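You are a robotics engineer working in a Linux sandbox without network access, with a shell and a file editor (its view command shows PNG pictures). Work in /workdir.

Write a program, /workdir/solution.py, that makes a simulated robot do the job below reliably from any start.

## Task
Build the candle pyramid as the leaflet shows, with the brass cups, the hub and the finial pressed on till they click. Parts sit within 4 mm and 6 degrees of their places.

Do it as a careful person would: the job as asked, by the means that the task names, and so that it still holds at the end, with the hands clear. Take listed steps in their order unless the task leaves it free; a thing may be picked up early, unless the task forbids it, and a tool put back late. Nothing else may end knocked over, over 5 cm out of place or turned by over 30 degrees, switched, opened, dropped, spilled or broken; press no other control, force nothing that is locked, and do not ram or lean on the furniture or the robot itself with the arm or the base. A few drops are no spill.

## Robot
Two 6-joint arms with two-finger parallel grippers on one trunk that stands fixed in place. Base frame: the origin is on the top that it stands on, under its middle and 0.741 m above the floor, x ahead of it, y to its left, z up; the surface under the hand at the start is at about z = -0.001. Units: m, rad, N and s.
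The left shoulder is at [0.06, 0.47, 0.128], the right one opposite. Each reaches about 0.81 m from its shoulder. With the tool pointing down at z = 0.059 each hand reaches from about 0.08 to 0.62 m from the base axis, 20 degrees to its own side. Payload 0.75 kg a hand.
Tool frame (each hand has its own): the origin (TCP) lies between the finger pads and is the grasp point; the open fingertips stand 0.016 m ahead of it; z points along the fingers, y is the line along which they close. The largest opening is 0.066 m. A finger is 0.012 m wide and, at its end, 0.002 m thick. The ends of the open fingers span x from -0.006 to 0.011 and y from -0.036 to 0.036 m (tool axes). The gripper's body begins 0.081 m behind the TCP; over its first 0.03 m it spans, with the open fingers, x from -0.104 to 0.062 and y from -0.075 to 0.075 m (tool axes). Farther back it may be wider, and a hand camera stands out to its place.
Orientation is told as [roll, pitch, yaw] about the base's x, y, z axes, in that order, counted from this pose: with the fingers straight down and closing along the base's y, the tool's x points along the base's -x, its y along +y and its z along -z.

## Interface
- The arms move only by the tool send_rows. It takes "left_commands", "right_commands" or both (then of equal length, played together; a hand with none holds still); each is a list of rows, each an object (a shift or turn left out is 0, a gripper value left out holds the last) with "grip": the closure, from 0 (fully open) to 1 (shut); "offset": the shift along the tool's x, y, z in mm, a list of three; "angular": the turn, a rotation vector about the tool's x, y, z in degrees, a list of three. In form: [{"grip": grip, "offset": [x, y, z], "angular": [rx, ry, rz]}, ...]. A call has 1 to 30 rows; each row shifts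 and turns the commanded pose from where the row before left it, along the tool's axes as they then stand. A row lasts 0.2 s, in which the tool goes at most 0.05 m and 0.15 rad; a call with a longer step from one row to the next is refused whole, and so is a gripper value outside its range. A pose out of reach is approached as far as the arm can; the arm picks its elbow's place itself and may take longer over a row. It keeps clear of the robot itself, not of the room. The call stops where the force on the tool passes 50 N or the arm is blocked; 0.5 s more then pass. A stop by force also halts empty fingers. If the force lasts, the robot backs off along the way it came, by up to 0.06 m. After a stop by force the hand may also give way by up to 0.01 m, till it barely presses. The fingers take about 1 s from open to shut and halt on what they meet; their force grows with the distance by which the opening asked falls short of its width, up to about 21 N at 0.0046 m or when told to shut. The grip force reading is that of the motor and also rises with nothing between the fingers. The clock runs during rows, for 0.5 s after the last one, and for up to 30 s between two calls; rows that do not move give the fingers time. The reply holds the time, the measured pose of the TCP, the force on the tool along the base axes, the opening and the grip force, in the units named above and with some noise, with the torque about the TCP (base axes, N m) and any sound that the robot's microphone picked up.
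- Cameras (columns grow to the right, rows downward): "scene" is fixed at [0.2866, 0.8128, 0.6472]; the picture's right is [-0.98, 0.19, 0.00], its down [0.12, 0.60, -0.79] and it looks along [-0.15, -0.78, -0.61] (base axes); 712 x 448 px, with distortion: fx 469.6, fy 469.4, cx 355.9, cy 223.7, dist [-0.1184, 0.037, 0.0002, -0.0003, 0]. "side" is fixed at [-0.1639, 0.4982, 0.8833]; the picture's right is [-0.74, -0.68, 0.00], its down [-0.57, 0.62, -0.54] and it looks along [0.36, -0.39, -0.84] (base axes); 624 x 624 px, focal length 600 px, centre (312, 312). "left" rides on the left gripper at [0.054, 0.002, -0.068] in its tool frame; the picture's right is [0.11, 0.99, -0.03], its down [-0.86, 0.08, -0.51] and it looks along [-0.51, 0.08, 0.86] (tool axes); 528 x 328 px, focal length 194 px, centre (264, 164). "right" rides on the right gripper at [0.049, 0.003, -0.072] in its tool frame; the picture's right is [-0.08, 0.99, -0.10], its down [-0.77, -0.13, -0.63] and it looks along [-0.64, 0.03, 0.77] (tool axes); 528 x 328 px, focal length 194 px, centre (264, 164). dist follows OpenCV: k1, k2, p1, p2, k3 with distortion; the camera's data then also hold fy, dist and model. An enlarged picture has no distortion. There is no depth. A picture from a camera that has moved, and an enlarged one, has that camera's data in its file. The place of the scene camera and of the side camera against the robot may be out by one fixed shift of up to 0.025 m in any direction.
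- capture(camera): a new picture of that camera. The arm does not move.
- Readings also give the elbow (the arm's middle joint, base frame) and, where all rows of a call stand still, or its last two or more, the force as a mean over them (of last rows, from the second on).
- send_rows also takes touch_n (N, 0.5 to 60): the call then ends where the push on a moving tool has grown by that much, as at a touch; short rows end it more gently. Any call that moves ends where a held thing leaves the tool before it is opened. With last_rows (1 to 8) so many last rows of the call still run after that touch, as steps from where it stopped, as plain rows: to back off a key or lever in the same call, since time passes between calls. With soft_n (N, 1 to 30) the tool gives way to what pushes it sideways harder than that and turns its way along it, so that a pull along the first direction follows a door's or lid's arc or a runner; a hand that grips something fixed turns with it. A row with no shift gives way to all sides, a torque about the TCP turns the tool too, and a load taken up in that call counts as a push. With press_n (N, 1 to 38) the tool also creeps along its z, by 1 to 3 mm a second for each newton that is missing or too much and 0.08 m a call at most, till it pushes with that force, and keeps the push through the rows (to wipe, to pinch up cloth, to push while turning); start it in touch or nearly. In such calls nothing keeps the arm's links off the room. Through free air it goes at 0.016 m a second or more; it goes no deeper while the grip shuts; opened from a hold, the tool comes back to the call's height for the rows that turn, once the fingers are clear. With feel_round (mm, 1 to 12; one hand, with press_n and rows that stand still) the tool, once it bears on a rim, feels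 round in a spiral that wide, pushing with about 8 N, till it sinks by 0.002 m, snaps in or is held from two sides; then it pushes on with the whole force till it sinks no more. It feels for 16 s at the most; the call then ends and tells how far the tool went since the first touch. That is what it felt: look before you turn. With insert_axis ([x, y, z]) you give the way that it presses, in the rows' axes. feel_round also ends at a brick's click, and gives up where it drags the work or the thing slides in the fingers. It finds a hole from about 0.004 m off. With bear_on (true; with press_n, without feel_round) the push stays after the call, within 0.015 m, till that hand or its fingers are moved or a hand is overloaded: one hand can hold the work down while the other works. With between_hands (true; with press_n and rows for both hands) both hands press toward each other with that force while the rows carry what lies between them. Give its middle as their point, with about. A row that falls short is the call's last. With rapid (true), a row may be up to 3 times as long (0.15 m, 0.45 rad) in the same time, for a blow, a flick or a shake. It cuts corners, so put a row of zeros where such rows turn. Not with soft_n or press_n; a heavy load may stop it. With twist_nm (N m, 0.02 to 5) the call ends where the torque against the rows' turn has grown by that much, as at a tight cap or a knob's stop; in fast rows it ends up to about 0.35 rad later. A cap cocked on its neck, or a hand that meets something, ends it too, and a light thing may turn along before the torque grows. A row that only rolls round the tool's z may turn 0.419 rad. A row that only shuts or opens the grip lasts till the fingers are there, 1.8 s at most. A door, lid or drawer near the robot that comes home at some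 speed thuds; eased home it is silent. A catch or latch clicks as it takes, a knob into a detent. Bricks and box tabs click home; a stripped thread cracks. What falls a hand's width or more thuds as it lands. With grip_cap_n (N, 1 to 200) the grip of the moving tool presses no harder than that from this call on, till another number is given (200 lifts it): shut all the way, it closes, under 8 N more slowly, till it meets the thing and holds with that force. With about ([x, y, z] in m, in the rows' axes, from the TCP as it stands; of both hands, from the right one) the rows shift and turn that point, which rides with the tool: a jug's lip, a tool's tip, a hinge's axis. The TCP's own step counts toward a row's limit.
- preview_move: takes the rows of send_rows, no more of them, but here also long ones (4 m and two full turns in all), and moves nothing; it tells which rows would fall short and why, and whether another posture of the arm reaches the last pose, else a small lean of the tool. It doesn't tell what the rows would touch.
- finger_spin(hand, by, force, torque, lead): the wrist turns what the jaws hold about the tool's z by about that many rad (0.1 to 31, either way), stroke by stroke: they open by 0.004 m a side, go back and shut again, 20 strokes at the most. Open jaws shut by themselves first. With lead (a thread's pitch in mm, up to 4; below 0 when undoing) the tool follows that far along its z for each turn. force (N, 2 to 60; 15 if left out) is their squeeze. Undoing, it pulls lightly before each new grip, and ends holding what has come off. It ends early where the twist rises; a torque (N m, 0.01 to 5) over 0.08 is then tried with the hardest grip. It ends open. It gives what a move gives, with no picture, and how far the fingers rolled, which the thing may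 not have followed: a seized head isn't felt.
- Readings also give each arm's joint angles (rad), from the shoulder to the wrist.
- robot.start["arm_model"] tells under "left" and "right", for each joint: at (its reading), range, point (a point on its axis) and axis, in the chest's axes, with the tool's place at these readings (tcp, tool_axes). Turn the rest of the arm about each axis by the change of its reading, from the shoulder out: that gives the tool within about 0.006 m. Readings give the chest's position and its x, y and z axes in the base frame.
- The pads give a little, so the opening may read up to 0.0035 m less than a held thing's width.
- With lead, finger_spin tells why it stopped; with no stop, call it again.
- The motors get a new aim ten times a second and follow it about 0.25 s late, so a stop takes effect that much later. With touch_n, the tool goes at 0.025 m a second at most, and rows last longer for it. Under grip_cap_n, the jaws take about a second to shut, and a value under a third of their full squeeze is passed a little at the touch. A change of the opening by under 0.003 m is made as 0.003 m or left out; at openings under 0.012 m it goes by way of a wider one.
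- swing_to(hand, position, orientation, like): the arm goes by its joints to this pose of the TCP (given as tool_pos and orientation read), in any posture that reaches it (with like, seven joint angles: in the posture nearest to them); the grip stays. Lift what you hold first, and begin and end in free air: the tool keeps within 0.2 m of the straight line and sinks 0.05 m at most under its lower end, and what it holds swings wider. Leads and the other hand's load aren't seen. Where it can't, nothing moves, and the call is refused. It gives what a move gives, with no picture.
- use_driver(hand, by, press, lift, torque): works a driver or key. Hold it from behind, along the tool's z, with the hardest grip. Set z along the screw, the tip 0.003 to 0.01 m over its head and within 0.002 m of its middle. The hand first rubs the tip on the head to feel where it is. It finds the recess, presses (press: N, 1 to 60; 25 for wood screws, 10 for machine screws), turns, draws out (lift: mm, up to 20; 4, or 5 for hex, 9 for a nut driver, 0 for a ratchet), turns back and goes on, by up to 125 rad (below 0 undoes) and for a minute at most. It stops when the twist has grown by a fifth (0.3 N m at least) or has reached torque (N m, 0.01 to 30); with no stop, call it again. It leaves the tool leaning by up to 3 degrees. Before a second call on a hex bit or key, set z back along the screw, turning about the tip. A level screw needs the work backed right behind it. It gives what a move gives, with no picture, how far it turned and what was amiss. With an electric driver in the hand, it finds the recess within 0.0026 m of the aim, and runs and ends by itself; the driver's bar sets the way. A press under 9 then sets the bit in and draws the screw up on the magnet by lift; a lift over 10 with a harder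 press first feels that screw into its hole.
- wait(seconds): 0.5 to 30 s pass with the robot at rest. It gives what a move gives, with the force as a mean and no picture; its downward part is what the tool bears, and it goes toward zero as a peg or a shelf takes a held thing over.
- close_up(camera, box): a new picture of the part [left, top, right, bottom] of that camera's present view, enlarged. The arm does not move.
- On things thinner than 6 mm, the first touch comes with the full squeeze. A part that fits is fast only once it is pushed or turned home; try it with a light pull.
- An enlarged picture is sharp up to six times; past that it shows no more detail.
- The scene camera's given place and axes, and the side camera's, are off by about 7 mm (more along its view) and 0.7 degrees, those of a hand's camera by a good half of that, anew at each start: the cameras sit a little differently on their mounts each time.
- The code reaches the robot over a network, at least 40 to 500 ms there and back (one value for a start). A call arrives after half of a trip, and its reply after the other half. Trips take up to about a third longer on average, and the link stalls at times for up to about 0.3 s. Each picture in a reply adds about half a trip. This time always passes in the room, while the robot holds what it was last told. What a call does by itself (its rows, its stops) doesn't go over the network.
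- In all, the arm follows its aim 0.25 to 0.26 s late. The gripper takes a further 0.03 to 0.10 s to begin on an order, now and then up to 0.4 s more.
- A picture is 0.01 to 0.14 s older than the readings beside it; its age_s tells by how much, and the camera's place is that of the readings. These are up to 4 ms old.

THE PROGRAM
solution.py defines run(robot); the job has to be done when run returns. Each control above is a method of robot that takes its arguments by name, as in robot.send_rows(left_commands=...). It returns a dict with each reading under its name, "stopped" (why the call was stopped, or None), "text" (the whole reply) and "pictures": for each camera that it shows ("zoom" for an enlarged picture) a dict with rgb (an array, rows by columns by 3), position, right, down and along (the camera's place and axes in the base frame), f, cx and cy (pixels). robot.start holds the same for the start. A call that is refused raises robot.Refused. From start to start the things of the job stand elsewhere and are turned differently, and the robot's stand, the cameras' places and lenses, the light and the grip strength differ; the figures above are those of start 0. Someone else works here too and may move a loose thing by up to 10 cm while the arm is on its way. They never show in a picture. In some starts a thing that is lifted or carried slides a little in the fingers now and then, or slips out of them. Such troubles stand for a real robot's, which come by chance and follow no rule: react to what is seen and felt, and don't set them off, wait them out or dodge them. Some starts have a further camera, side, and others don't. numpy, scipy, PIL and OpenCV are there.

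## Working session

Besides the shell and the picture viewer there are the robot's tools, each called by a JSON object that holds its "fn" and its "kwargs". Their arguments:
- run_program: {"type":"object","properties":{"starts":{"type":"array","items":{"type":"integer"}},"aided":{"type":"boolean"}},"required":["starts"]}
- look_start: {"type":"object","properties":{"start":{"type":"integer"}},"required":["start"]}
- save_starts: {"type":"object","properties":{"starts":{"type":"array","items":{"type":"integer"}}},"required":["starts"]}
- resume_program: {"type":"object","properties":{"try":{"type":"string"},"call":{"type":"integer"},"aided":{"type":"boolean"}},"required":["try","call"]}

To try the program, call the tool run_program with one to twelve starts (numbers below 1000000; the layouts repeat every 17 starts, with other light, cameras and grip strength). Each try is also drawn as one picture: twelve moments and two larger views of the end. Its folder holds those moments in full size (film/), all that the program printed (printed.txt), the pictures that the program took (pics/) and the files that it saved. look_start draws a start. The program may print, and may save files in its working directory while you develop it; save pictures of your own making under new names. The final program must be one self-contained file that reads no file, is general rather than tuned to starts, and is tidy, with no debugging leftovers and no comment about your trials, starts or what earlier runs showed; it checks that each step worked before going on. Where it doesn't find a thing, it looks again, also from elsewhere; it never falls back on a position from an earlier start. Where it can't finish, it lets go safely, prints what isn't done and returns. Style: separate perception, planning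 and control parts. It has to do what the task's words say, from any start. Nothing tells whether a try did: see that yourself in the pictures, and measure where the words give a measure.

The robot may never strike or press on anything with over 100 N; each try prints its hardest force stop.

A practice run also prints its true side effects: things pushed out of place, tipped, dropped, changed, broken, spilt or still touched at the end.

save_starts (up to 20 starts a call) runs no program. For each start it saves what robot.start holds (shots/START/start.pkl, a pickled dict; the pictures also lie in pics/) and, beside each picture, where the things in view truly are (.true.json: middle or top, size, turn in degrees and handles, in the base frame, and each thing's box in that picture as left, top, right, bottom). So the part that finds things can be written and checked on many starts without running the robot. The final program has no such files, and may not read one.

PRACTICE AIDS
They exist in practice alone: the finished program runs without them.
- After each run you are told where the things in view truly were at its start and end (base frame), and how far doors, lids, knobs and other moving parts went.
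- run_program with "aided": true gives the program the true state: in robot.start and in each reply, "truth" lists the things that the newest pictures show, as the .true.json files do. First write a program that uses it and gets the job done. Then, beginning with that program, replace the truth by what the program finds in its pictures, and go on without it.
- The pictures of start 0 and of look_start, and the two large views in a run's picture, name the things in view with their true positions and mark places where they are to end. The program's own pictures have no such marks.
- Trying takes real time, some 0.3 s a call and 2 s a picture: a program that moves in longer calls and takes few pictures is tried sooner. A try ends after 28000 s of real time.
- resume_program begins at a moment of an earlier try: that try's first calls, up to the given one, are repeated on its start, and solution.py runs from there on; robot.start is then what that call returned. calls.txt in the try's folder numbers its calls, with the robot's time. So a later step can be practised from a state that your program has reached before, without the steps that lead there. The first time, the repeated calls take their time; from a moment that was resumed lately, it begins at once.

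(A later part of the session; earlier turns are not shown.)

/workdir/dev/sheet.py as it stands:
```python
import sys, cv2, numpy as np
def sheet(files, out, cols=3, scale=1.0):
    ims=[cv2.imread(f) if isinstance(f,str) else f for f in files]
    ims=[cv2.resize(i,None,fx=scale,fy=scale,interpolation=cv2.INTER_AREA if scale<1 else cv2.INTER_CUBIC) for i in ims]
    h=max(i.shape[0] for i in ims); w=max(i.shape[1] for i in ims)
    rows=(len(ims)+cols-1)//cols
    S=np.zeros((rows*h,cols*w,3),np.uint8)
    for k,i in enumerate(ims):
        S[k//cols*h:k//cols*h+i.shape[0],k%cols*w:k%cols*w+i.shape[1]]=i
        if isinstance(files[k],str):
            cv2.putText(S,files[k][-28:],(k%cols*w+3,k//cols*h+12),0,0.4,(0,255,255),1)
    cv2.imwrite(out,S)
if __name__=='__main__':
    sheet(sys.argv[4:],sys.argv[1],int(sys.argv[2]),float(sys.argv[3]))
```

```bash
cd /workdir; R=$(ls -d runs/* | tail -1); cut -c1-260 $R/printed.txt; ls $R/pics
```

```text
['Refused', 'start']
swing_to 0.65 1.2 [0.3858, 0.0623, 0.14] [0.023, 0.021, -0.002] [-4.0, 5.0, -1.6] [0.895, 0.648, 0.0, 0.897, 0.003, 1.63, 0.894] 0.066 [] None
wait 0.84 3.1 [0.3865, 0.0614, 0.1396] [0.021, 0.021, -0.002] [-3.7, 6.0, -1.0] [0.895, 0.651, 0.0, 0.892, 0.003, 1.628, 0.894] 0.066 [] None
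send_rows 0.50 4.1 [0.3865, 0.0614, 0.1396] [0.021, 0.021, -0.002] [-4.6, 4.7, -1.6] [0.895, 0.651, 0.0, 0.892, 0.003, 1.628, 0.894] 0.066 [] None
t: 4.1
left_tool_pos: [0.3865, 0.0614, 0.1396]
left_orientation: [0.021, 0.021, -0.002]
left_contact_force: [-4.6, 4.7, -1.6]
left_mean force: [-4.28, 4.97, -1.5]
left_torque: [0.04, -0.01, 0.07]
left_finger_gap: 0.066
left_gripper_force: 0.0
left_joint angles: [0.895, 0.651, 0.0, 0.892, 0.003, 1.628, 0.894]
left_elbow: [0.2028, 0.2911, 0.3308]
right_tool_pos: [0.3223, -0.1416, 0.2663]
right_orientation: [-0.018, 0.014, 0.005]
right_contact_force: [-0.8, -0.5, -0.5]
right_mean force: [-0.89, -1.32, -0.81]
right_torque: [0.01, -0.04, 0.0]
right_finger_gap: 0.066
right_gripper_force: 0.1
right_joint angles: [0.897, 0.248, 0.0, 1.115, 0.0, 1.801, 0.89]
right_elbow: [0.1419, -0.3668, 0.404]
left joints allow a turn about the tool's z of: [3.84, -2.094]
chest position: [-0.0, 0.0, 0.1281]
chest axes: [[1.0, 0.0, 0.0], [0.0, 1.0, 0.0], [0.0, 0.0, 1.0]]
<class 'dict'> []
send_rows 0.72 5.6 [0.3865, 0.0614, 0.1396] [0.021, 0.021, -0.002] [-4.6, 5.6, -2.2] [0.895, 0.651, 0.0, 0.892, 0.003, 1.628, 0.894] 0.066 [] None
axis 0
send_rows 0.73 6.6 [0.3868, 0.061, 0.1397] [0.019, 0.019, -0.002] [-1.6, 1.6, -0.1] [0.895, 0.651, 0.0, 0.892, 0.003, 1.627, 0.894] 0.066 [] None
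send_rows 0.49 7.7 [0.3869, 0.0609, 0.1397] [0.019, 0.018, -0.002] [-1.1, 1.5, 1.1] [0.895, 0.651, 0.0, 0.892, 0.003, 1.627, 0.894] 0.066 [] None
send_rows 0.50 8.7 [0.3873, 0.0605, 0.1395] [0.017, 0.018, -0.002] [1.0, -1.6, 0.9] [0.895, 0.651, 0.0, 0.89, 0.003, 1.625, 0.894] 0.066 [] None
send_rows 0.51 9.8 [0.3874, 0.0604, 0.1395] [0.015, 0.016, -0.002] [2.0, -2.8, 2.0] [0.895, 0.651, 0.0, 0.89, 0.003, 1.623, 0.894] 0.066 [] None
send_rows 0.51 10.8 [0.3871, 0.0604, 0.1378] [0.017, 0.018, -0.002] [2.1, -3.7, 1.6] [0.895, 0.651, 0.0, 0.895, 0.003, 1.62, 0.894] 0.066 [] None
send_rows 0.75 11.9 [0.3867, 0.061, 0.1357] [0.021, 0.021, -0.002] [2.9, -3.4, 1.3] [0.895, 0.651, 0.0, 0.902, 0.003, 1.618, 0.894] 0.066 [] None
send_rows 0.50 13.0 [0.3867, 0.0611, 0.1352] [0.023, 0.021, -0.002] [2.6, -3.3, 1.6] [0.895, 0.651, 0.0, 0.904, 0.003, 1.616, 0.894] 0.066 [] None
send_rows 0.52 14.1 [0.3863, 0.0615, 0.1354] [0.023, 0.023, -0.002] [0.9, -0.2, -0.9] [0.895, 0.651, 0.0, 0.904, 0.003, 1.618, 0.894] 0.066 [] None
send_rows 0.49 15.1 [0.386, 0.0622, 0.1355] [0.026, 0.024, -0.002] [-4.0, 3.3, -2.6] [0.895, 0.651, 0.0, 0.906, 0.003, 1.621, 0.894] 0.066 [] None
send_rows 0.50 16.2 [0.386, 0.0621, 0.1355] [0.026, 0.024, -0.002] [-1.9, 2.5, -1.0] [0.895, 0.651, 0.0, 0.904, 0.003, 1.621, 0.894] 0.066 [] None
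send_rows 0.69 17.2 [0.3865, 0.0615, 0.138] [0.022, 0.021, -0.002] [-4.4, 4.8, -1.9] [0.895, 0.651, 0.0, 0.897, 0.003, 1.625, 0.894] 0.066 [] None
send_rows 0.50 18.3 [0.3868, 0.0613, 0.1386] [0.021, 0.019, -0.001] [-4.2, 4.9, -1.2] [0.895, 0.651, 0.0, 0.895, 0.003, 1.625, 0.894] 0.066 [] None
send_rows 0.50 19.4 [0.3872, 0.0604, 0.1399] [0.019, 0.019, -0.001] [-3.6, 4.6, -2.1] [0.895, 0.654, 0.0, 0.883, 0.003, 1.632, 0.894] 0.066 [] None
send_rows 0.49 20.4 [0.3883, 0.0603, 0.1396] [0.019, 0.019, -0.001] [-4.9, 5.3, -1.7] [0.895, 0.656, 0.0, 0.88, 0.003, 1.632, 0.892] 0.066 [] None
send_rows 0.49 21.5 [0.3899, 0.0602, 0.1392] [0.019, 0.019, -0.001] [-4.5, 5.2, -2.2] [0.892, 0.663, 0.0, 0.871, 0.003, 1.635, 0.89] 0.066 [] None
send_rows 0.66 22.6 [0.3899, 0.0602, 0.1393] [0.019, 0.019, -0.001] [-4.1, 5.0, -1.8] [0.892, 0.663, 0.0, 0.871, 0.003, 1.635, 0.89] 0.066 [] None
send_rows 0.48 23.6 [0.3904, 0.0595, 0.1392] [0.016, 0.016, -0.002] [2.4, -3.4, 1.1] [0.892, 0.663, 0.0, 0.869, 0.003, 1.632, 0.89] 0.066 [] None
axis 1
send_rows 0.48 24.7 [0.3898, 0.0603, 0.1361] [0.021, 0.019, -0.002] [2.8, -4.2, 0.2] [0.892, 0.665, 0.0, 0.88, 0.003, 1.627, 0.89] 0.066 [] None
send_rows 0.48 25.8 [0.3889, 0.0611, 0.1327] [0.026, 0.023, -0.002] [4.0, -5.0, 0.7] [0.892, 0.665, 0.0, 0.888, 0.003, 1.623, 0.89] 0.066 [] None
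send_rows 0.49 26.9 [0.3886, 0.062, 0.13] [0.03, 0.026, -0.002] [4.9, -5.7, 0.9] [0.892, 0.665, 0.0, 0.899, 0.003, 1.618, 0.89] 0.066 [] None
send_rows 0.67 28.0 [0.3884, 0.0624, 0.1303] [0.03, 0.026, -0.002] [3.9, -6.1, 1.1] [0.892, 0.661, 0.0, 0.902, 0.003, 1.618, 0.89] 0.066 [] None
send_rows 0.49 29.0 [0.3884, 0.0629, 0.1307] [0.03, 0.028, -0.002] [4.7, -6.9, 1.6] [0.892, 0.66, 0.0, 0.906, 0.003, 1.618, 0.888] 0.066 [] None
send_rows 0.53 30.2 [0.3882, 0.0634, 0.1308] [0.03, 0.028, -0.002] [5.3, -5.4, 0.7] [0.892, 0.658, 0.0, 0.909, 0.003, 1.616, 0.888] 0.066 [] None
send_rows 0.49 31.3 [0.3879, 0.0638, 0.1311] [0.03, 0.026, -0.002] [3.5, -6.2, 0.5] [0.89, 0.654, 0.0, 0.915, 0.003, 1.613, 0.888] 0.066 [] None
send_rows 0.48 32.3 [0.3878, 0.0639, 0.1311] [0.03, 0.026, -0.002] [1.9, -3.0, -0.2] [0.89, 0.654, 0.0, 0.915, 0.003, 1.613, 0.888] 0.066 [] None
send_rows 0.66 33.4 [0.3875, 0.0642, 0.1311] [0.032, 0.028, -0.002] [0.0, -0.1, -1.5] [0.89, 0.654, 0.0, 0.915, 0.003, 1.614, 0.888] 0.066 [] None
send_rows 0.49 34.5 [0.3878, 0.0641, 0.1335] [0.03, 0.026, -0.002] [-1.6, 2.8, -1.6] [0.89, 0.653, 0.0, 0.908, 0.003, 1.621, 0.888] 0.066 [] None
send_rows 0.50 35.5 [0.3883, 0.0634, 0.1349] [0.026, 0.025, -0.002] [-3.5, 3.1, -1.9] [0.89, 0.653, 0.0, 0.902, 0.003, 1.621, 0.888] 0.066 [] None
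send_rows 0.50 36.6 [0.3887, 0.0628, 0.1375] [0.023, 0.021, -0.002] [-2.7, 4.7, -1.6] [0.89, 0.653, 0.0, 0.895, 0.003, 1.625, 0.888] 0.066 [] None
send_rows 0.50 37.7 [0.3897, 0.0618, 0.1401] [0.019, 0.019, -0.002] [-4.7, 5.8, -2.5] [0.89, 0.656, 0.0, 0.88, 0.003, 1.632, 0.888] 0.066 [] None
send_rows 0.66 38.7 [0.3901, 0.0613, 0.1396] [0.019, 0.019, -0.002] [-3.8, 4.7, -1.9] [0.89, 0.66, 0.0, 0.874, 0.003, 1.634, 0.888] 0.066 [] None
send_rows 0.49 39.8 [0.3908, 0.0602, 0.1392] [0.019, 0.019, -0.002] [-4.0, 5.4, -1.2] [0.89, 0.667, 0.0, 0.864, 0.003, 1.637, 0.888] 0.066 [] None
send_rows 0.48 40.9 [0.3908, 0.0601, 0.1392] [0.019, 0.019, -0.002] [-4.3, 5.0, -0.9] [0.89, 0.667, 0.0, 0.864, 0.003, 1.639, 0.888] 0.066 [] None
send_rows 0.49 41.9 [0.3911, 0.06, 0.1374] [0.019, 0.019, -0.002] [3.1, -4.1, 0.2] [0.89, 0.668, 0.0, 0.869, 0.003, 1.632, 0.888] 0.066 [] None
axis 2
send_rows 0.46 43.0 [0.3907, 0.0603, 0.134] [0.023, 0.021, -0.002] [2.5, -3.7, 1.0] [0.89, 0.668, 0.0, 0.878, 0.003, 1.625, 0.888] 0.066 [] None
send_rows 0.61 44.0 [0.3907, 0.0604, 0.1332] [0.023, 0.021, -0.002] [3.7, -3.3, 1.0] [0.89, 0.668, 0.0, 0.881, 0.003, 1.623, 0.888] 0.066 [] None
send_rows 0.46 45.1 [0.3903, 0.0609, 0.1306] [0.025, 0.023, -0.002] [4.5, -5.3, 1.1] [0.89, 0.668, 0.0, 0.89, 0.003, 1.618, 0.888] 0.066 [] None
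send_rows 0.44 46.2 [0.3902, 0.0609, 0.1305] [0.025, 0.023, -0.002] [3.2, -2.7, 0.9] [0.89, 0.668, 0.0, 0.89, 0.003, 1.618, 0.888] 0.066 [] None
send_rows 0.44 47.2 [0.3906, 0.0604, 0.1303] [0.022, 0.021, -0.002] [4.8, -3.9, 0.3] [0.89, 0.668, 0.0, 0.89, 0.003, 1.614, 0.888] 0.066 [] None
send_rows 0.44 48.3 [0.3905, 0.0603, 0.129] [0.023, 0.023, -0.001] [3.8, -4.3, 1.8] [0.89, 0.668, 0.0, 0.895, 0.003, 1.609, 0.888] 0.066 [] None
send_rows 0.68 49.4 [0.3905, 0.0603, 0.129] [0.023, 0.023, -0.001] [3.3, -3.9, 0.6] [0.89, 0.668, 0.0, 0.895, 0.003, 1.609, 0.888] 0.066 [] None
send_rows 0.46 50.4 [0.3903, 0.0606, 0.129] [0.024, 0.023, -0.001] [2.8, -2.1, 0.4] [0.89, 0.668, 0.0, 0.895, 0.003, 1.611, 0.888] 0.066 [] None
send_rows 0.44 51.5 [0.3901, 0.0611, 0.1288] [0.026, 0.024, -0.002] [2.8, -3.0, 0.0] [0.89, 0.668, 0.0, 0.895, 0.003, 1.613, 0.888] 0.066 [] None
send_rows 0.43 52.5 [0.3892, 0.062, 0.1285] [0.03, 0.028, -0.001] [0.4, 0.8, -1.4] [0.89, 0.668, 0.0, 0.897, 0.003, 1.618, 0.888] 0.066 [] None
send_rows 0.44 53.6 [0.3888, 0.0625, 0.1289] [0.033, 0.03, -0.001] [-1.1, 2.3, -1.4] [0.89, 0.668, 0.0, 0.895, 0.003, 1.621, 0.888] 0.066 [] None
send_rows 0.67 54.6 [0.389, 0.0626, 0.1291] [0.033, 0.03, -0.001] [-0.8, 2.3, -1.2] [0.89, 0.668, 0.0, 0.895, 0.003, 1.623, 0.888] 0.066 [] None
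send_rows 0.43 55.7 [0.3889, 0.0626, 0.1305] [0.033, 0.03, -0.001] [-0.8, 1.3, -2.0] [0.89, 0.668, 0.0, 0.892, 0.003, 1.627, 0.888] 0.066 [] None
send_rows 0.45 56.8 [0.3889, 0.0622, 0.1322] [0.032, 0.03, -0.001] [-0.8, 2.2, -1.7] [0.89, 0.668, 0.0, 0.887, 0.003, 1.632, 0.888] 0.066 [] None
send_rows 0.45 57.8 [0.3889, 0.0624, 0.1342] [0.032, 0.028, -0.001] [-1.8, 3.1, -1.4] [0.89, 0.667, 0.0, 0.88, 0.003, 1.637, 0.888] 0.066 [] None
send_rows 0.48 58.9 [0.389, 0.0625, 0.1349] [0.032, 0.03, -0.001] [-1.5, 2.3, -3.1] [0.89, 0.667, 0.0, 0.878, 0.003, 1.641, 0.888] 0.066 [] None
send_rows 0.72 59.9 [0.39, 0.0611, 0.135] [0.026, 0.024, -0.002] [1.7, -2.1, 0.2] [0.89, 0.668, 0.0, 0.876, 0.003, 1.634, 0.888] 0.066 [] None
capture 0.40 ['stopped', 'text', 'taken', 'pictures']
close_up 0.42 ['stopped', 'text', '2.00 times; it has an f, cx and cy of its own', 'pictures']
send_rows 0.87 62.9 [0.391, 0.0607, 0.1337] [0.023, 0.019, -0.002] [3.9, -5.4, 1.3] [0.89, 0.668, 0.0, 0.88, 0.002, 1.625, 0.888] 0.0 [] None
capture 0.40 ['stopped', 'text', 'taken', 'pictures']
close_up 0.41 ['stopped', 'text', '2.00 times; it has an f, cx and cy of its own', 'pictures']
{'stopped': None, 'text': 'left hand would fall short: row 1 (row 1: the arm is stretched; short by 0.622 m and 0.0 rad; no clear posture reaches the last pose from here)', 'left hand would fall short': 'row 1 (row 1: the arm is stretched; short by 0.622 m and
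000_left.json
000_left.png
000_right.json
000_right.png
000_scene.json
000_scene.png
000_side.json
000_side.png
067_left.json
067_left.png
068_zoom.json
068_zoom.png
070_left.json
070_left.png
071_zoom.json
071_zoom.png
```

```bash
cd /workdir; P=runs/004_start0/pics; python3 dev/sheet.py view/a.png 2 1.4 $P/067_left.png $P/068_zoom.png $P/070_left.png $P/071_zoom.png; cat $P/067_left.json $P/068_zoom.json
```

```text
{"position": [0.337, 0.0619, 0.2038], "right": [-0.1105, 0.992, 0.0613], "down": [0.8674, 0.0662, 0.4933], "along": [0.4852, 0.1076, -0.8677], "f": 194.3, "cx": 264.0, "cy": 164.0, "age_s": 0.025}{"position": [0.337, 0.0619, 0.2038], "right": [-0.1105, 0.992, 0.0613], "down": [0.8674, 0.0662, 0.4933], "along": [0.4852, 0.1076, -0.8677], "f": 388.5, "cx": 264.0, "cy": 164.0, "age_s": 0.039}
```

View /workdir/view/a.png

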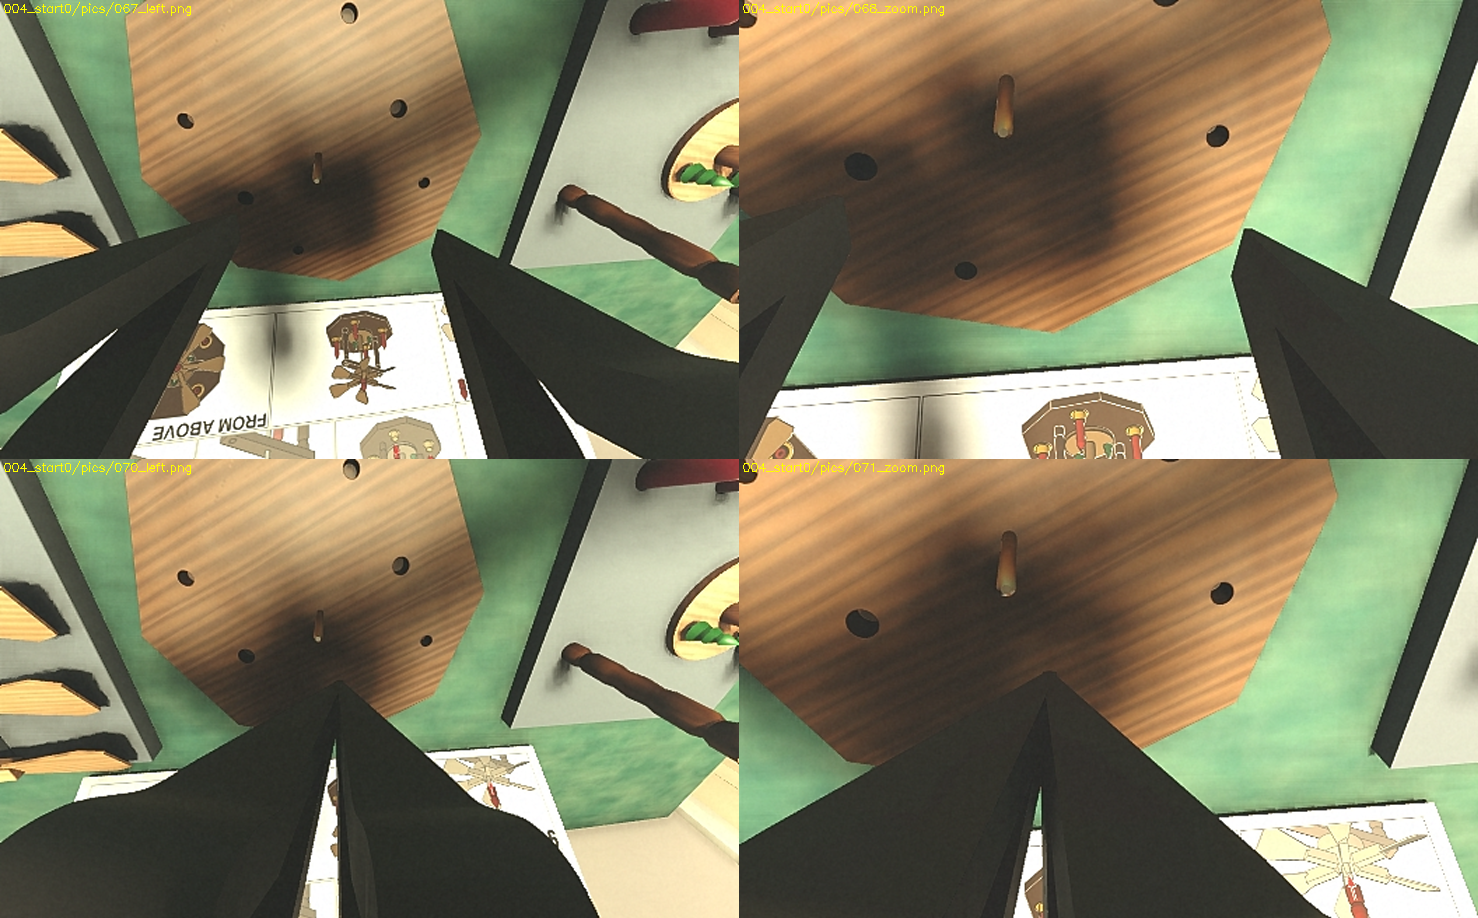

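```bash
cd /workdir; df -h . | tail -1; mkdir -p src; cat > dev/kin.py <<'E'
import numpy as np, pickle
from scipy.spatial.transform import Rotation as Ro
np.set_printoptions(precision=4,suppress=True,linewidth=200)
R0=np.diag([-1.,1,-1])
def rot(v): return Ro.from_rotvec(v).as_matrix()
def rx(a): return rot([a,0,0])
def ry(a): return rot([0,a,0])
def rz(a): return rot([0,0,a])
def lg(R): return Ro.from_matrix(R).as_rotvec()
def pose(R=np.eye(3),p=(0,0,0)):
    T=np.eye(4);T[:3,:3]=R;T[:3,3]=p;return T
inv=np.linalg.inv
SH={'left':np.array([0.06,0.47,0.128]),'right':np.array([0.06,-0.47,0.128])}
SG={'left':np.array([-1,1,1,-1,1,-1.]),'right':np.ones(6)}
LT=0.1997
def frames(h,q):
    T=pose(rz(q[0]),SH[h]);F=[T]
    T=T@pose(ry(q[1]));F.append(T)
    T=T@pose(ry(q[2]),[0.0596,0,0.3]);F.append(T)
    T=T@pose(rz(q[3]),[0,0,0.2]);F.append(T)
    T=T@pose(ry(q[4]),[0,0,0.1]);F.append(T)
    T=T@pose(rz(q[5]),[0,0,LT]);F.append(T)
    return F
def fk(h,q): return frames(h,q)[-1]
def ik(h,T,near=None):
    w=T[:3,3]-LT*T[:3,2]-SH[h]
    q0=np.arctan2(w[1],w[0]); r=np.hypot(w[0],w[1]); d=np.linalg.norm(w)
    a=np.hypot(.0596,.3);b=.3;off=np.arctan2(.0596,.3)
    if d>a+b-1e-3: return None
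    q1=np.arctan2(r,w[2])-np.arccos((a*a+d*d-b*b)/(2*a*d))-off
    q2=np.pi-np.arccos((a*a+b*b-d*d)/(2*a*b))+off
    M=(rz(q0)@ry(q1+q2)).T@T[:3,:3]
    q4=np.arccos(np.clip(M[2,2],-1,1));q3=np.arctan2(M[1,2],M[0,2]);q5=np.arctan2(M[2,1],-M[2,0])
    return np.array([q0,q1,q2,q3,q4,q5])
def rd_pose(r,h): return pose(Ro.from_euler('xyz',r[h+'_orientation']).as_matrix()@R0,r[h+'_tool_pos'])
def rd_q(r,h): return np.delete(r[h+'_joint angles'],2)*SG[h]
def rpy(T): return Ro.from_matrix(T[:3,:3]@R0).as_euler('xyz')
def cam_pose(p):
    U,_,V=np.linalg.svd(np.array([p['right'],p['down'],p['along']]).T); return pose(U@V,p['position'])
class Log:
    def __init__(s,robot):
        s.r=robot;s.start=robot.start;s.Refused=robot.Refused;s.f=open('log.pkl','wb');s.put('start',{},robot.start)
    def put(s,n,k,r):
        r=dict(r);r['pictures']={c:{a:b for a,b in p.items() if a!='rgb'} for c,p in r.get('pictures',{}).items()}
        pickle.dump((n,k,r),s.f);s.f.flush()
    def note(s,k): pickle.dump(('note',k,{'pictures':{}}),s.f)
    def __getattr__(s,n):
        def f(**k):
            r=getattr(s.r,n)(**k);s.put(n,k,r);return r
        return f
class Arm:
    def __init__(s,robot,h): s.r=robot;s.h=h;s.cmd=rd_pose(robot.start,h);s.last=robot.start
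    def swing(s,T):
        s.last=s.r.swing_to(hand=s.h,position=T[:3,3].tolist(),orientation=rpy(T).tolist(),like=np.insert(ik(s.h,T)*SG[s.h],2,0).tolist());s.cmd=T.copy();s.r.note(dict(h=s.h,cmd=s.cmd));return s.last
    def rows(s,Ts,grip=None,**k):
        rows=[]
        for T in Ts:
            D=inv(s.cmd)@T;s.cmd=T.copy()
            rows.append({'offset':(D[:3,3]*1000).tolist(),'angular':np.degrees(lg(D[:3,:3])).tolist()})
            if grip is not None: rows[-1]['grip']=grip
        for i in range(0,len(rows),30):
            s.last=s.r.send_rows(**{s.h+'_commands':rows[i:i+30]},**k)
        s.r.note(dict(h=s.h,cmd=s.cmd))
        return s.last
    def line(s,T,**k):
        d=T[:3,3]-s.cmd[:3,3];w=lg(s.cmd[:3,:3].T@T[:3,:3])
        n=int(max(np.linalg.norm(d)/.04,np.linalg.norm(w)/.14))+1
        return s.rows([pose(s.cmd[:3,:3]@rot(w*i/n),s.cmd[:3,3]+d*i/n) for i in range(1,n+1)]+[T],**k)
    def joint(s,T,**k):
        a=ik(s.h,s.cmd);b=ik(s.h,T);n=2
        while True:
            Ts=[fk(s.h,a+(b-a)*i/n) for i in range(n+1)]
            if all(np.linalg.norm((inv(A)@B)[:3,3])<.045 and np.linalg.norm(lg((inv(A)@B)[:3,:3]))<.145 for A,B in zip(Ts,Ts[1:])):break
            n+=2
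        return s.rows(Ts[1:]+[T],**k)
def load(run):
    import glob
    L=[];f=open(glob.glob(run+'/**/log.pkl',recursive=True)[0],'rb')
    while True:
        try:L.append(pickle.load(f))
        except EOFError:break
    files=sorted([x for x in glob.glob(run+'/pics/*.png')],key=lambda x:int(x.split('/')[-1].split('_')[0]))
    n0=files[0].split('/')[-1].split('_')[0]
    k=0
    for c,p in L[0][2]['pictures'].items(): p['file']=f'{run}/pics/{n0}_{c}.png';k+=1
    for n,kw,r in L[1:]:
        for c,p in r['pictures'].items(): p['file']=files[k] if k<len(files) else None;k+=1
    return L
E
cat > dev/exp1.py <<'E'
def run(robot):
    robot=Log(robot)
    A={h:Arm(robot,h) for h in('left','right')}
    base=np.array(robot.start['truth'][0]['centre'])
    rng=np.random.default_rng(1)
    for h,sg in(('right',-1),('left',1)):
        A[h].swing(pose(R0,[0.3,sg*0.47,0.28]))
    for h,sg in(('left',1),('right',-1)):
        a=A[h];n=0
        a.joint(pose(R0,[base[0]-.03,base[1],0.27]))
        while n<45:
            p=np.array([base[0]+rng.uniform(-.2,.03),base[1]+sg*rng.uniform(-.08,.2),rng.uniform(.2,.26)])
            p[0]=max(p[0],.13)
            R=rot(np.r_[rng.uniform(-.6,.6,2),0])@rz(rng.uniform(-np.pi,np.pi))@R0
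            T=pose(R,p);q=ik(h,T)
            if q is None or abs(q[5])>2.9 or not .4<q[4]<2.15 or abs(q[3])>1.2 or q[2]<.45: continue
            C=T@pose(ry(-.6),[.05,0,-.07]);b=inv(C)@np.r_[base[:2],.015,1]
            if b[2]<0 or abs(b[0]/b[2])>.6 or not -.5<b[1]/b[2]<-.15: continue
            a.joint(T);robot.capture(camera=h);n+=1
        a.joint(pose(R0,[0.3,sg*0.47,0.28]))
E
cat dev/kin.py dev/exp1.py > solution.py
cd dev; python3 - <<'E'
from kin import *
for i in range(6):
    s=pickle.load(open(f'../shots/{i}/start.pkl','rb'))
    for h in('left','right'):
        q=np.delete(s['arm_model'][h]['at'],2)*SG[h]
        D=inv(fk(h,q))@rd_pose(s,h); C=inv(rd_pose(s,h))@cam_pose(s['pictures'][h])
        print(D[:3,3]*1000,lg(D[:3,:3]),C[:3,3],C[:3,2])
E
```

```text
/dev/vda        252G  1.5G   80G   2% /
[-0.0593  0.0598 -0.1783] [-0.0005 -0.0001 -0.0012] [ 0.0547  0.0023 -0.0672] [-0.5066  0.0852  0.8579]
[0.0218 0.0165 0.0665] [-0.0003 -0.0014  0.0014] [ 0.0491  0.0031 -0.072 ] [-0.6366  0.0263  0.7707]
[0.0185 0.2286 0.0417] [ 0.0002 -0.0001 -0.0018] [ 0.0481 -0.003  -0.0693] [-0.6258  0.0217  0.7796]
[-0.1577  0.0475 -0.1046] [-0.0005 -0.0009  0.    ] [ 0.0502 -0.0001 -0.0688] [-0.6282 -0.0144  0.7779]
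[-0.404  -0.2244  0.0553] [-0.0007 -0.0006 -0.0003] [ 0.0582 -0.0006 -0.0719] [-0.6174  0.059   0.7845]
[-0.0417  0.0839 -0.1495] [ 0.     -0.0018  0.0018] [ 0.0529  0.0046 -0.068 ] [-0.5806 -0.0453  0.8129]
[0.0424 0.0195 0.1952] [-0.0003 -0.0002 -0.0013] [ 0.0528  0.0019 -0.0724] [-0.5738  0.0519  0.8174]
[-0.0068 -0.0332  0.1644] [-0.001  -0.0012  0.0014] [ 0.0572  0.0066 -0.0727] [-0.6041 -0.0814  0.7927]
[0.1062 0.0795 0.0263] [ 0.0005 -0.0012 -0.0005] [ 0.0508  0.0026 -0.07  ] [-0.5533 -0.0066  0.833 ]
[-0.3851 -0.1306  0.1139] [-0.0005  0.0003 -0.0006] [ 0.0515  0.001  -0.0705] [-0.5706 -0.0213  0.821 ]
[-0.2316 -0.0906  0.1092] [-0.0006 -0.0013  0.0004] [ 0.0549 -0.0051 -0.0684] [-0.6413  0.0362  0.7664]
[ 0.0746 -0.0952  0.1138] [ 0.0006 -0.0005  0.0011] [ 0.0516 -0.0024 -0.071 ] [-0.5927 -0.0911  0.8003]
```

{"fn": "run_program", "kwargs": {"starts": [0,2], "aided": true}}

```text
start 0: the program crashed; ended at 4 s after 2 calls; force stops 0; side effects: none; picture: runs/005_start0/film.png
truly, at the start (base frame, m): pyramid base middle [0.394, 0.059, 0.03], turned 122.0 degrees; turntable middle [0.38, 0.367, 0.087], turned 88.0 degrees; turned pillar middle [0.408, 0.422, 0.072], turned -36.0 degrees; turned pillar middle [0.417, 0.254, 0.072], turned 3.0 degrees; cross beam middle [0.207, -0.161, 0.005], turned 85.0 degrees; slim red candle middle [0.297, 0.416, 0.04], turned 99.0 degrees; slim red candle middle [0.3, 0.36, 0.04], turned 123.0 degrees; slim red candle middle [0.303, 0.304, 0.04], turned -135.0 degrees; slim red candle middle [0.306, 0.248, 0.04], turned -129.0 degrees; wooden vane middle [0.394, -0.13, 0.035], turned 91.0 degrees; wooden vane middle [0.397, -0.25, 0.035], turned -89.0 degrees; wooden vane middle [0.445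, -0.129, 0.035], turned 91.0 degrees; wooden vane middle [0.448, -0.248, 0.035], turned -89.0 degrees; wooden vane middle [0.497, -0.128, 0.035], turned 91.0 degrees; wooden vane middle [0.499, -0.247, 0.035], turned -89.0 degrees; brass candle cup middle [0.237, 0.413, 0.021], turned -44.0 degrees
truly, at the end (base frame, m): pyramid base middle [0.394, 0.059, 0.03], turned 122.0 degrees; turntable middle [0.38, 0.367, 0.087], turned 88.0 degrees; turned pillar middle [0.408, 0.422, 0.072], turned -36.0 degrees; turned pillar middle [0.417, 0.254, 0.072], turned 3.0 degrees; cross beam middle [0.207, -0.161, 0.005], turned 85.0 degrees; slim red candle middle [0.297, 0.416, 0.04], turned 99.0 degrees; slim red candle middle [0.3, 0.36, 0.04], turned 123.0 degrees; slim red candle middle [0.303, 0.304, 0.04], turned -135.0 degrees; slim red candle middle [0.306, 0.248, 0.04], turned -129.0 degrees; wooden vane middle [0.394, -0.13, 0.035], turned 91.0 degrees; wooden vane middle [0.397, -0.25, 0.035], turned -89.0 degrees; wooden vane middle [0.445, -0.129, 0.035], turned 91.0 degrees; wooden vane middle [0.448, -0.248, 0.035], turned -89.0 degrees; wooden vane middle [0.497, -0.128, 0.035], turned 91.0 degrees; wooden vane middle [0.499, -0.247, 0.035], turned -89.0 degrees; brass candle cup middle [0.237, 0.413, 0.021], turned -44.0 degrees
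Traceback (most recent call last):
  File "solution.py", line 98, in run
    a.joint(pose(R0,[base[0]-.03,base[1],0.27]))
    ~~~~~~~^^^^^^^^^^^^^^^^^^^^^^^^^^^^^^^^^^^^^
  File "solution.py", line 72, in joint
    Ts=[fk(s.h,a+(b-a)*i/n) for i in range(n+1)]
                  ~^~
TypeError: unsupported operand type(s) for -: 'NoneType' and 'float'

start 2: the program crashed; ended at 188 s after 99 calls; force stops 0; side effects: none; picture: runs/005_start2/film.png
truly, at the start (base frame, m): pyramid base middle [0.288, 0.028, 0.026], turned -100.0 degrees; turntable middle [0.388, 0.305, 0.088], turned 179.0 degrees; turned pillar middle [0.402, 0.383, 0.072], turned -119.0 degrees; turned pillar middle [0.383, 0.199, 0.072], turned 38.0 degrees; cross beam middle [0.09, -0.233, 0.01], turned 151.0 degrees; slim red candle middle [0.28, 0.396, 0.037], turned -75.0 degrees; slim red candle middle [0.273, 0.335, 0.037], turned -120.0 degrees; slim red candle middle [0.267, 0.273, 0.037], turned -109.0 degrees; slim red candle middle [0.26, 0.211, 0.037], turned 69.0 degrees; wooden vane middle [0.3, -0.187, 0.031], turned 93.0 degrees; wooden vane middle [0.307, -0.319, 0.031], turned -87.0 degrees; wooden vane middle [0.357, -0.184, 0.031], turned 93.0 degrees; wooden vane middle [0.363, -0.316, 0.031], turned -87.0 degrees; wooden vane middle [0.413, -0.181, 0.031], turned 93.0 degrees; wooden vane middle [0.42, -0.314, 0.031], turned -87.0 degrees; brass candle cup middle [0.025, 0.223, 0.006], turned -87.0 degrees
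truly, at the end (base frame, m): pyramid base middle [0.288, 0.028, 0.026], turned -100.0 degrees; turntable middle [0.388, 0.305, 0.088], turned 179.0 degrees; turned pillar middle [0.402, 0.383, 0.072], turned -119.0 degrees; turned pillar middle [0.383, 0.199, 0.072], turned 38.0 degrees; cross beam middle [0.09, -0.233, 0.01], turned 151.0 degrees; slim red candle middle [0.28, 0.396, 0.037], turned -75.0 degrees; slim red candle middle [0.273, 0.335, 0.037], turned -120.0 degrees; slim red candle middle [0.267, 0.273, 0.037], turned -109.0 degrees; slim red candle middle [0.26, 0.211, 0.037], turned 69.0 degrees; wooden vane middle [0.3, -0.187, 0.031], turned 93.0 degrees; wooden vane middle [0.307, -0.319, 0.031], turned -87.0 degrees; wooden vane middle [0.357, -0.184, 0.031], turned 93.0 degrees; wooden vane middle [0.363, -0.316, 0.031], turned -87.0 degrees; wooden vane middle [0.413, -0.181, 0.031], turned 93.0 degrees; wooden vane middle [0.42, -0.314, 0.031], turned -87.0 degrees; brass candle cup middle [0.025, 0.223, 0.006], turned -87.0 degrees
Traceback (most recent call last):
  File "solution.py", line 98, in run
    a.joint(pose(R0,[base[0]-.03,base[1],0.27]))
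    ~~~~~~~^^^^^^^^^^^^^^^^^^^^^^^^^^^^^^^^^^^^^
  File "solution.py", line 72, in joint
    Ts=[fk(s.h,a+(b-a)*i/n) for i in range(n+1)]
                  ~^~
TypeError: unsupported operand type(s) for -: 'NoneType' and 'float'
```

```bash
cd /workdir; ls runs/*; ls runs/005*/pics | wc -l
```

```text
runs/002_start1:
pics

runs/003_start0:
calls.txt
film
film.png
pics
printed.txt
solution.py

runs/004_start0:
calls.txt
film
film.png
pics
printed.txt
solution.py

runs/005_start0:
calls.txt
film
film.png
log.pkl
pics
printed.txt
solution.py

runs/005_start2:
calls.txt
film
film.png
log.pkl
pics
printed.txt
solution.py
109
```

```bash
cd /workdir; sed -i 's/a.joint(pose(R0,\[base\[0\]-.03,base\[1\],0.27\]))/a.joint(pose(R0,[.28,sg*.15,0.27]))/' dev/exp1.py
cat >> dev/exp1.py <<'E'
    # gripper portraits
    a=A['right'];b=A['left']
    b.joint(pose(rx(-1.0)@rz(-np.pi/2)@R0,[0.2,0.22,0.25]))
    b.joint(pose(rx(-2.15)@rz(-np.pi/2)@R0@rz(0),[0.2,0.05,0.5]) if 0 else pose(rx(-.95)@rz(-np.pi/2)@R0,[0.25,0.15,0.36]))
    for yaw in (0,np.pi/4,np.pi/2,3*np.pi/4,np.pi,-np.pi/2+.05,-np.pi/4):
        a.joint(pose(rz(yaw)@R0,[0.25,-0.18,0.27]))
        robot.close_up(camera='left',box=[144,90,384,239])
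    a.joint(pose(rz(np.pi/2)@R0,[0.25,-0.18,0.27]))
    for g in (.25,.5,.75,1):
        a.rows([a.cmd],grip=g)
        robot.close_up(camera='left',box=[144,90,384,239]);robot.capture(camera='right')
E
cat dev/kin.py dev/exp1.py > solution.py
cd dev; cat > rect.py <<'E'
from kin import *
import cv2,json
def rect(f,c,half,z,res=600,yaw=0):
    p=json.load(open(f.replace('.png','.json')));im=cv2.imread(f);C=inv(cam_pose(p))
    g=np.linspace(-half,half,res);X,Y=np.meshgrid(g,-g)
    P=np.stack([X,Y,0*X],-1)@rz(yaw).T+[c[0],c[1],z];Q=P@C[:3,:3].T+C[:3,3]
    o=cv2.remap(im,(Q[...,0]/Q[...,2]*p['f']+p['cx']-.5).astype('f4'),(Q[...,1]/Q[...,2]*p['f']+p['cy']-.5).astype('f4'),cv2.INTER_CUBIC)
    return o
if __name__=='__main__':
    P='../runs/003_start0/pics/'
    cv2.imwrite('../view/a.png',np.hstack([rect(P+'012_zoom.png',[.394,.059],.15*.966,.015,yaw=np.radians(122)),rect(P+'011_zoom.png',[.38,-.19],.18*.966,.017,yaw=np.radians(1))]))
E
python3 rect.py
```

```text
(no output)
```

View /workdir/view/a.png

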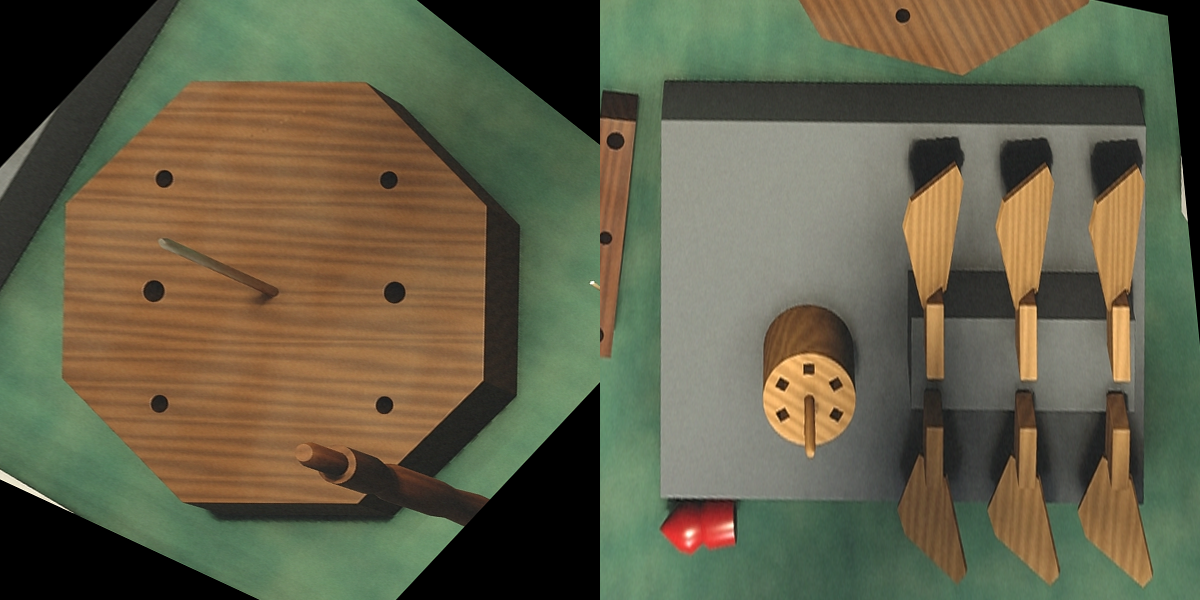

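{"fn": "run_program", "kwargs": {"starts": [0,3], "aided": true}}

```text
start 0: the program ran to its end; ended at 462 s after 221 calls; force stops 0; side effects: none; picture: runs/006_start0/film.png
truly, at the start (base frame, m): pyramid base middle [0.394, 0.059, 0.03], turned 122.0 degrees; turntable middle [0.38, 0.367, 0.087], turned 88.0 degrees; turned pillar middle [0.408, 0.422, 0.072], turned -36.0 degrees; turned pillar middle [0.417, 0.254, 0.072], turned 3.0 degrees; cross beam middle [0.207, -0.161, 0.005], turned 85.0 degrees; slim red candle middle [0.297, 0.416, 0.04], turned 99.0 degrees; slim red candle middle [0.3, 0.36, 0.04], turned 123.0 degrees; slim red candle middle [0.303, 0.304, 0.04], turned -135.0 degrees; slim red candle middle [0.306, 0.248, 0.04], turned -129.0 degrees; wooden vane middle [0.394, -0.13, 0.035], turned 91.0 degrees; wooden vane middle [0.397, -0.25, 0.035], turned -89.0 degrees; wooden vane middle [0.445, -0.129, 0.035], turned 91.0 degrees; wooden vane middle [0.448, -0.248, 0.035], turned -89.0 degrees; wooden vane middle [0.497, -0.128, 0.035], turned 91.0 degrees; wooden vane middle [0.499, -0.247, 0.035], turned -89.0 degrees; brass candle cup middle [0.237, 0.413, 0.021], turned -44.0 degrees
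truly, at the end (base frame, m): pyramid base middle [0.394, 0.059, 0.03], turned 122.0 degrees; turntable middle [0.38, 0.367, 0.087], turned 88.0 degrees; turned pillar middle [0.408, 0.422, 0.072], turned -36.0 degrees; turned pillar middle [0.417, 0.254, 0.072], turned 3.0 degrees; cross beam middle [0.207, -0.161, 0.005], turned 85.0 degrees; slim red candle middle [0.297, 0.416, 0.04], turned 99.0 degrees; slim red candle middle [0.3, 0.36, 0.04], turned 123.0 degrees; slim red candle middle [0.303, 0.304, 0.04], turned -135.0 degrees; slim red candle middle [0.306, 0.248, 0.04], turned -129.0 degrees; wooden vane middle [0.394, -0.13, 0.035], turned 91.0 degrees; wooden vane middle [0.397, -0.25, 0.035], turned -89.0 degrees; wooden vane middle [0.445, -0.129, 0.035], turned 91.0 degrees; wooden vane middle [0.448, -0.248, 0.035], turned -89.0 degrees; wooden vane middle [0.497, -0.128, 0.035], turned 91.0 degrees; wooden vane middle [0.499, -0.247, 0.035], turned -89.0 degrees; brass candle cup middle [0.237, 0.413, 0.021], turned -44.0 degrees

start 3: the program ran to its end; ended at 475 s after 222 calls; force stops 0; side effects: none; picture: runs/006_start3/film.png
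truly, at the start (base frame, m): pyramid base middle [0.268, 0.0, 0.025], turned -93.0 degrees; turntable middle [0.372, 0.278, 0.081], turned -170.0 degrees; turned pillar middle [0.418, 0.339, 0.067], turned -45.0 degrees; turned pillar middle [0.413, 0.172, 0.067], turned 48.0 degrees; cross beam middle [0.041, -0.132, 0.0], turned -174.0 degrees; slim red candle middle [0.307, 0.342, 0.035], turned 63.0 degrees; slim red candle middle [0.306, 0.287, 0.035], turned 171.0 degrees; slim red candle middle [0.304, 0.231, 0.035], turned 23.0 degrees; slim red candle middle [0.302, 0.175, 0.035], turned 122.0 degrees; wooden vane middle [0.271, -0.22, 0.03], turned 80.0 degrees; wooden vane middle [0.249, -0.337, 0.03], turned -100.0 degrees; wooden vane middle [0.321, -0.229, 0.03], turned 80.0 degrees; wooden vane middle [0.299, -0.346, 0.03], turned -100.0 degrees; wooden vane middle [0.371, -0.238, 0.03], turned 80.0 degrees; wooden vane middle [0.35, -0.355, 0.03], turned -100.0 degrees; brass candle cup middle [0.248, 0.344, 0.016], turned 152.0 degrees
truly, at the end (base frame, m): pyramid base middle [0.268, 0.0, 0.025], turned -93.0 degrees; turntable middle [0.372, 0.278, 0.081], turned -170.0 degrees; turned pillar middle [0.418, 0.339, 0.067], turned -45.0 degrees; turned pillar middle [0.413, 0.172, 0.067], turned 48.0 degrees; cross beam middle [0.041, -0.132, 0.0], turned -174.0 degrees; slim red candle middle [0.307, 0.342, 0.035], turned 63.0 degrees; slim red candle middle [0.306, 0.287, 0.035], turned 171.0 degrees; slim red candle middle [0.304, 0.231, 0.035], turned 23.0 degrees; slim red candle middle [0.302, 0.175, 0.035], turned 122.0 degrees; wooden vane middle [0.271, -0.22, 0.03], turned 80.0 degrees; wooden vane middle [0.249, -0.337, 0.03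], turned -100.0 degrees; wooden vane middle [0.321, -0.229, 0.03], turned 80.0 degrees; wooden vane middle [0.299, -0.346, 0.03], turned -100.0 degrees; wooden vane middle [0.371, -0.238, 0.03], turned 80.0 degrees; wooden vane middle [0.35, -0.355, 0.03], turned -100.0 degrees; brass candle cup middle [0.248, 0.344, 0.016], turned 152.0 degrees
```

```bash
cd /workdir; python3 dev/sheet.py view/a.png 3 1 $(ls runs/006_start3/pics/*zoom.png) $(ls runs/006_start3/pics/*right.png | tail -2 | head -1)
```

```text
(no output)
```

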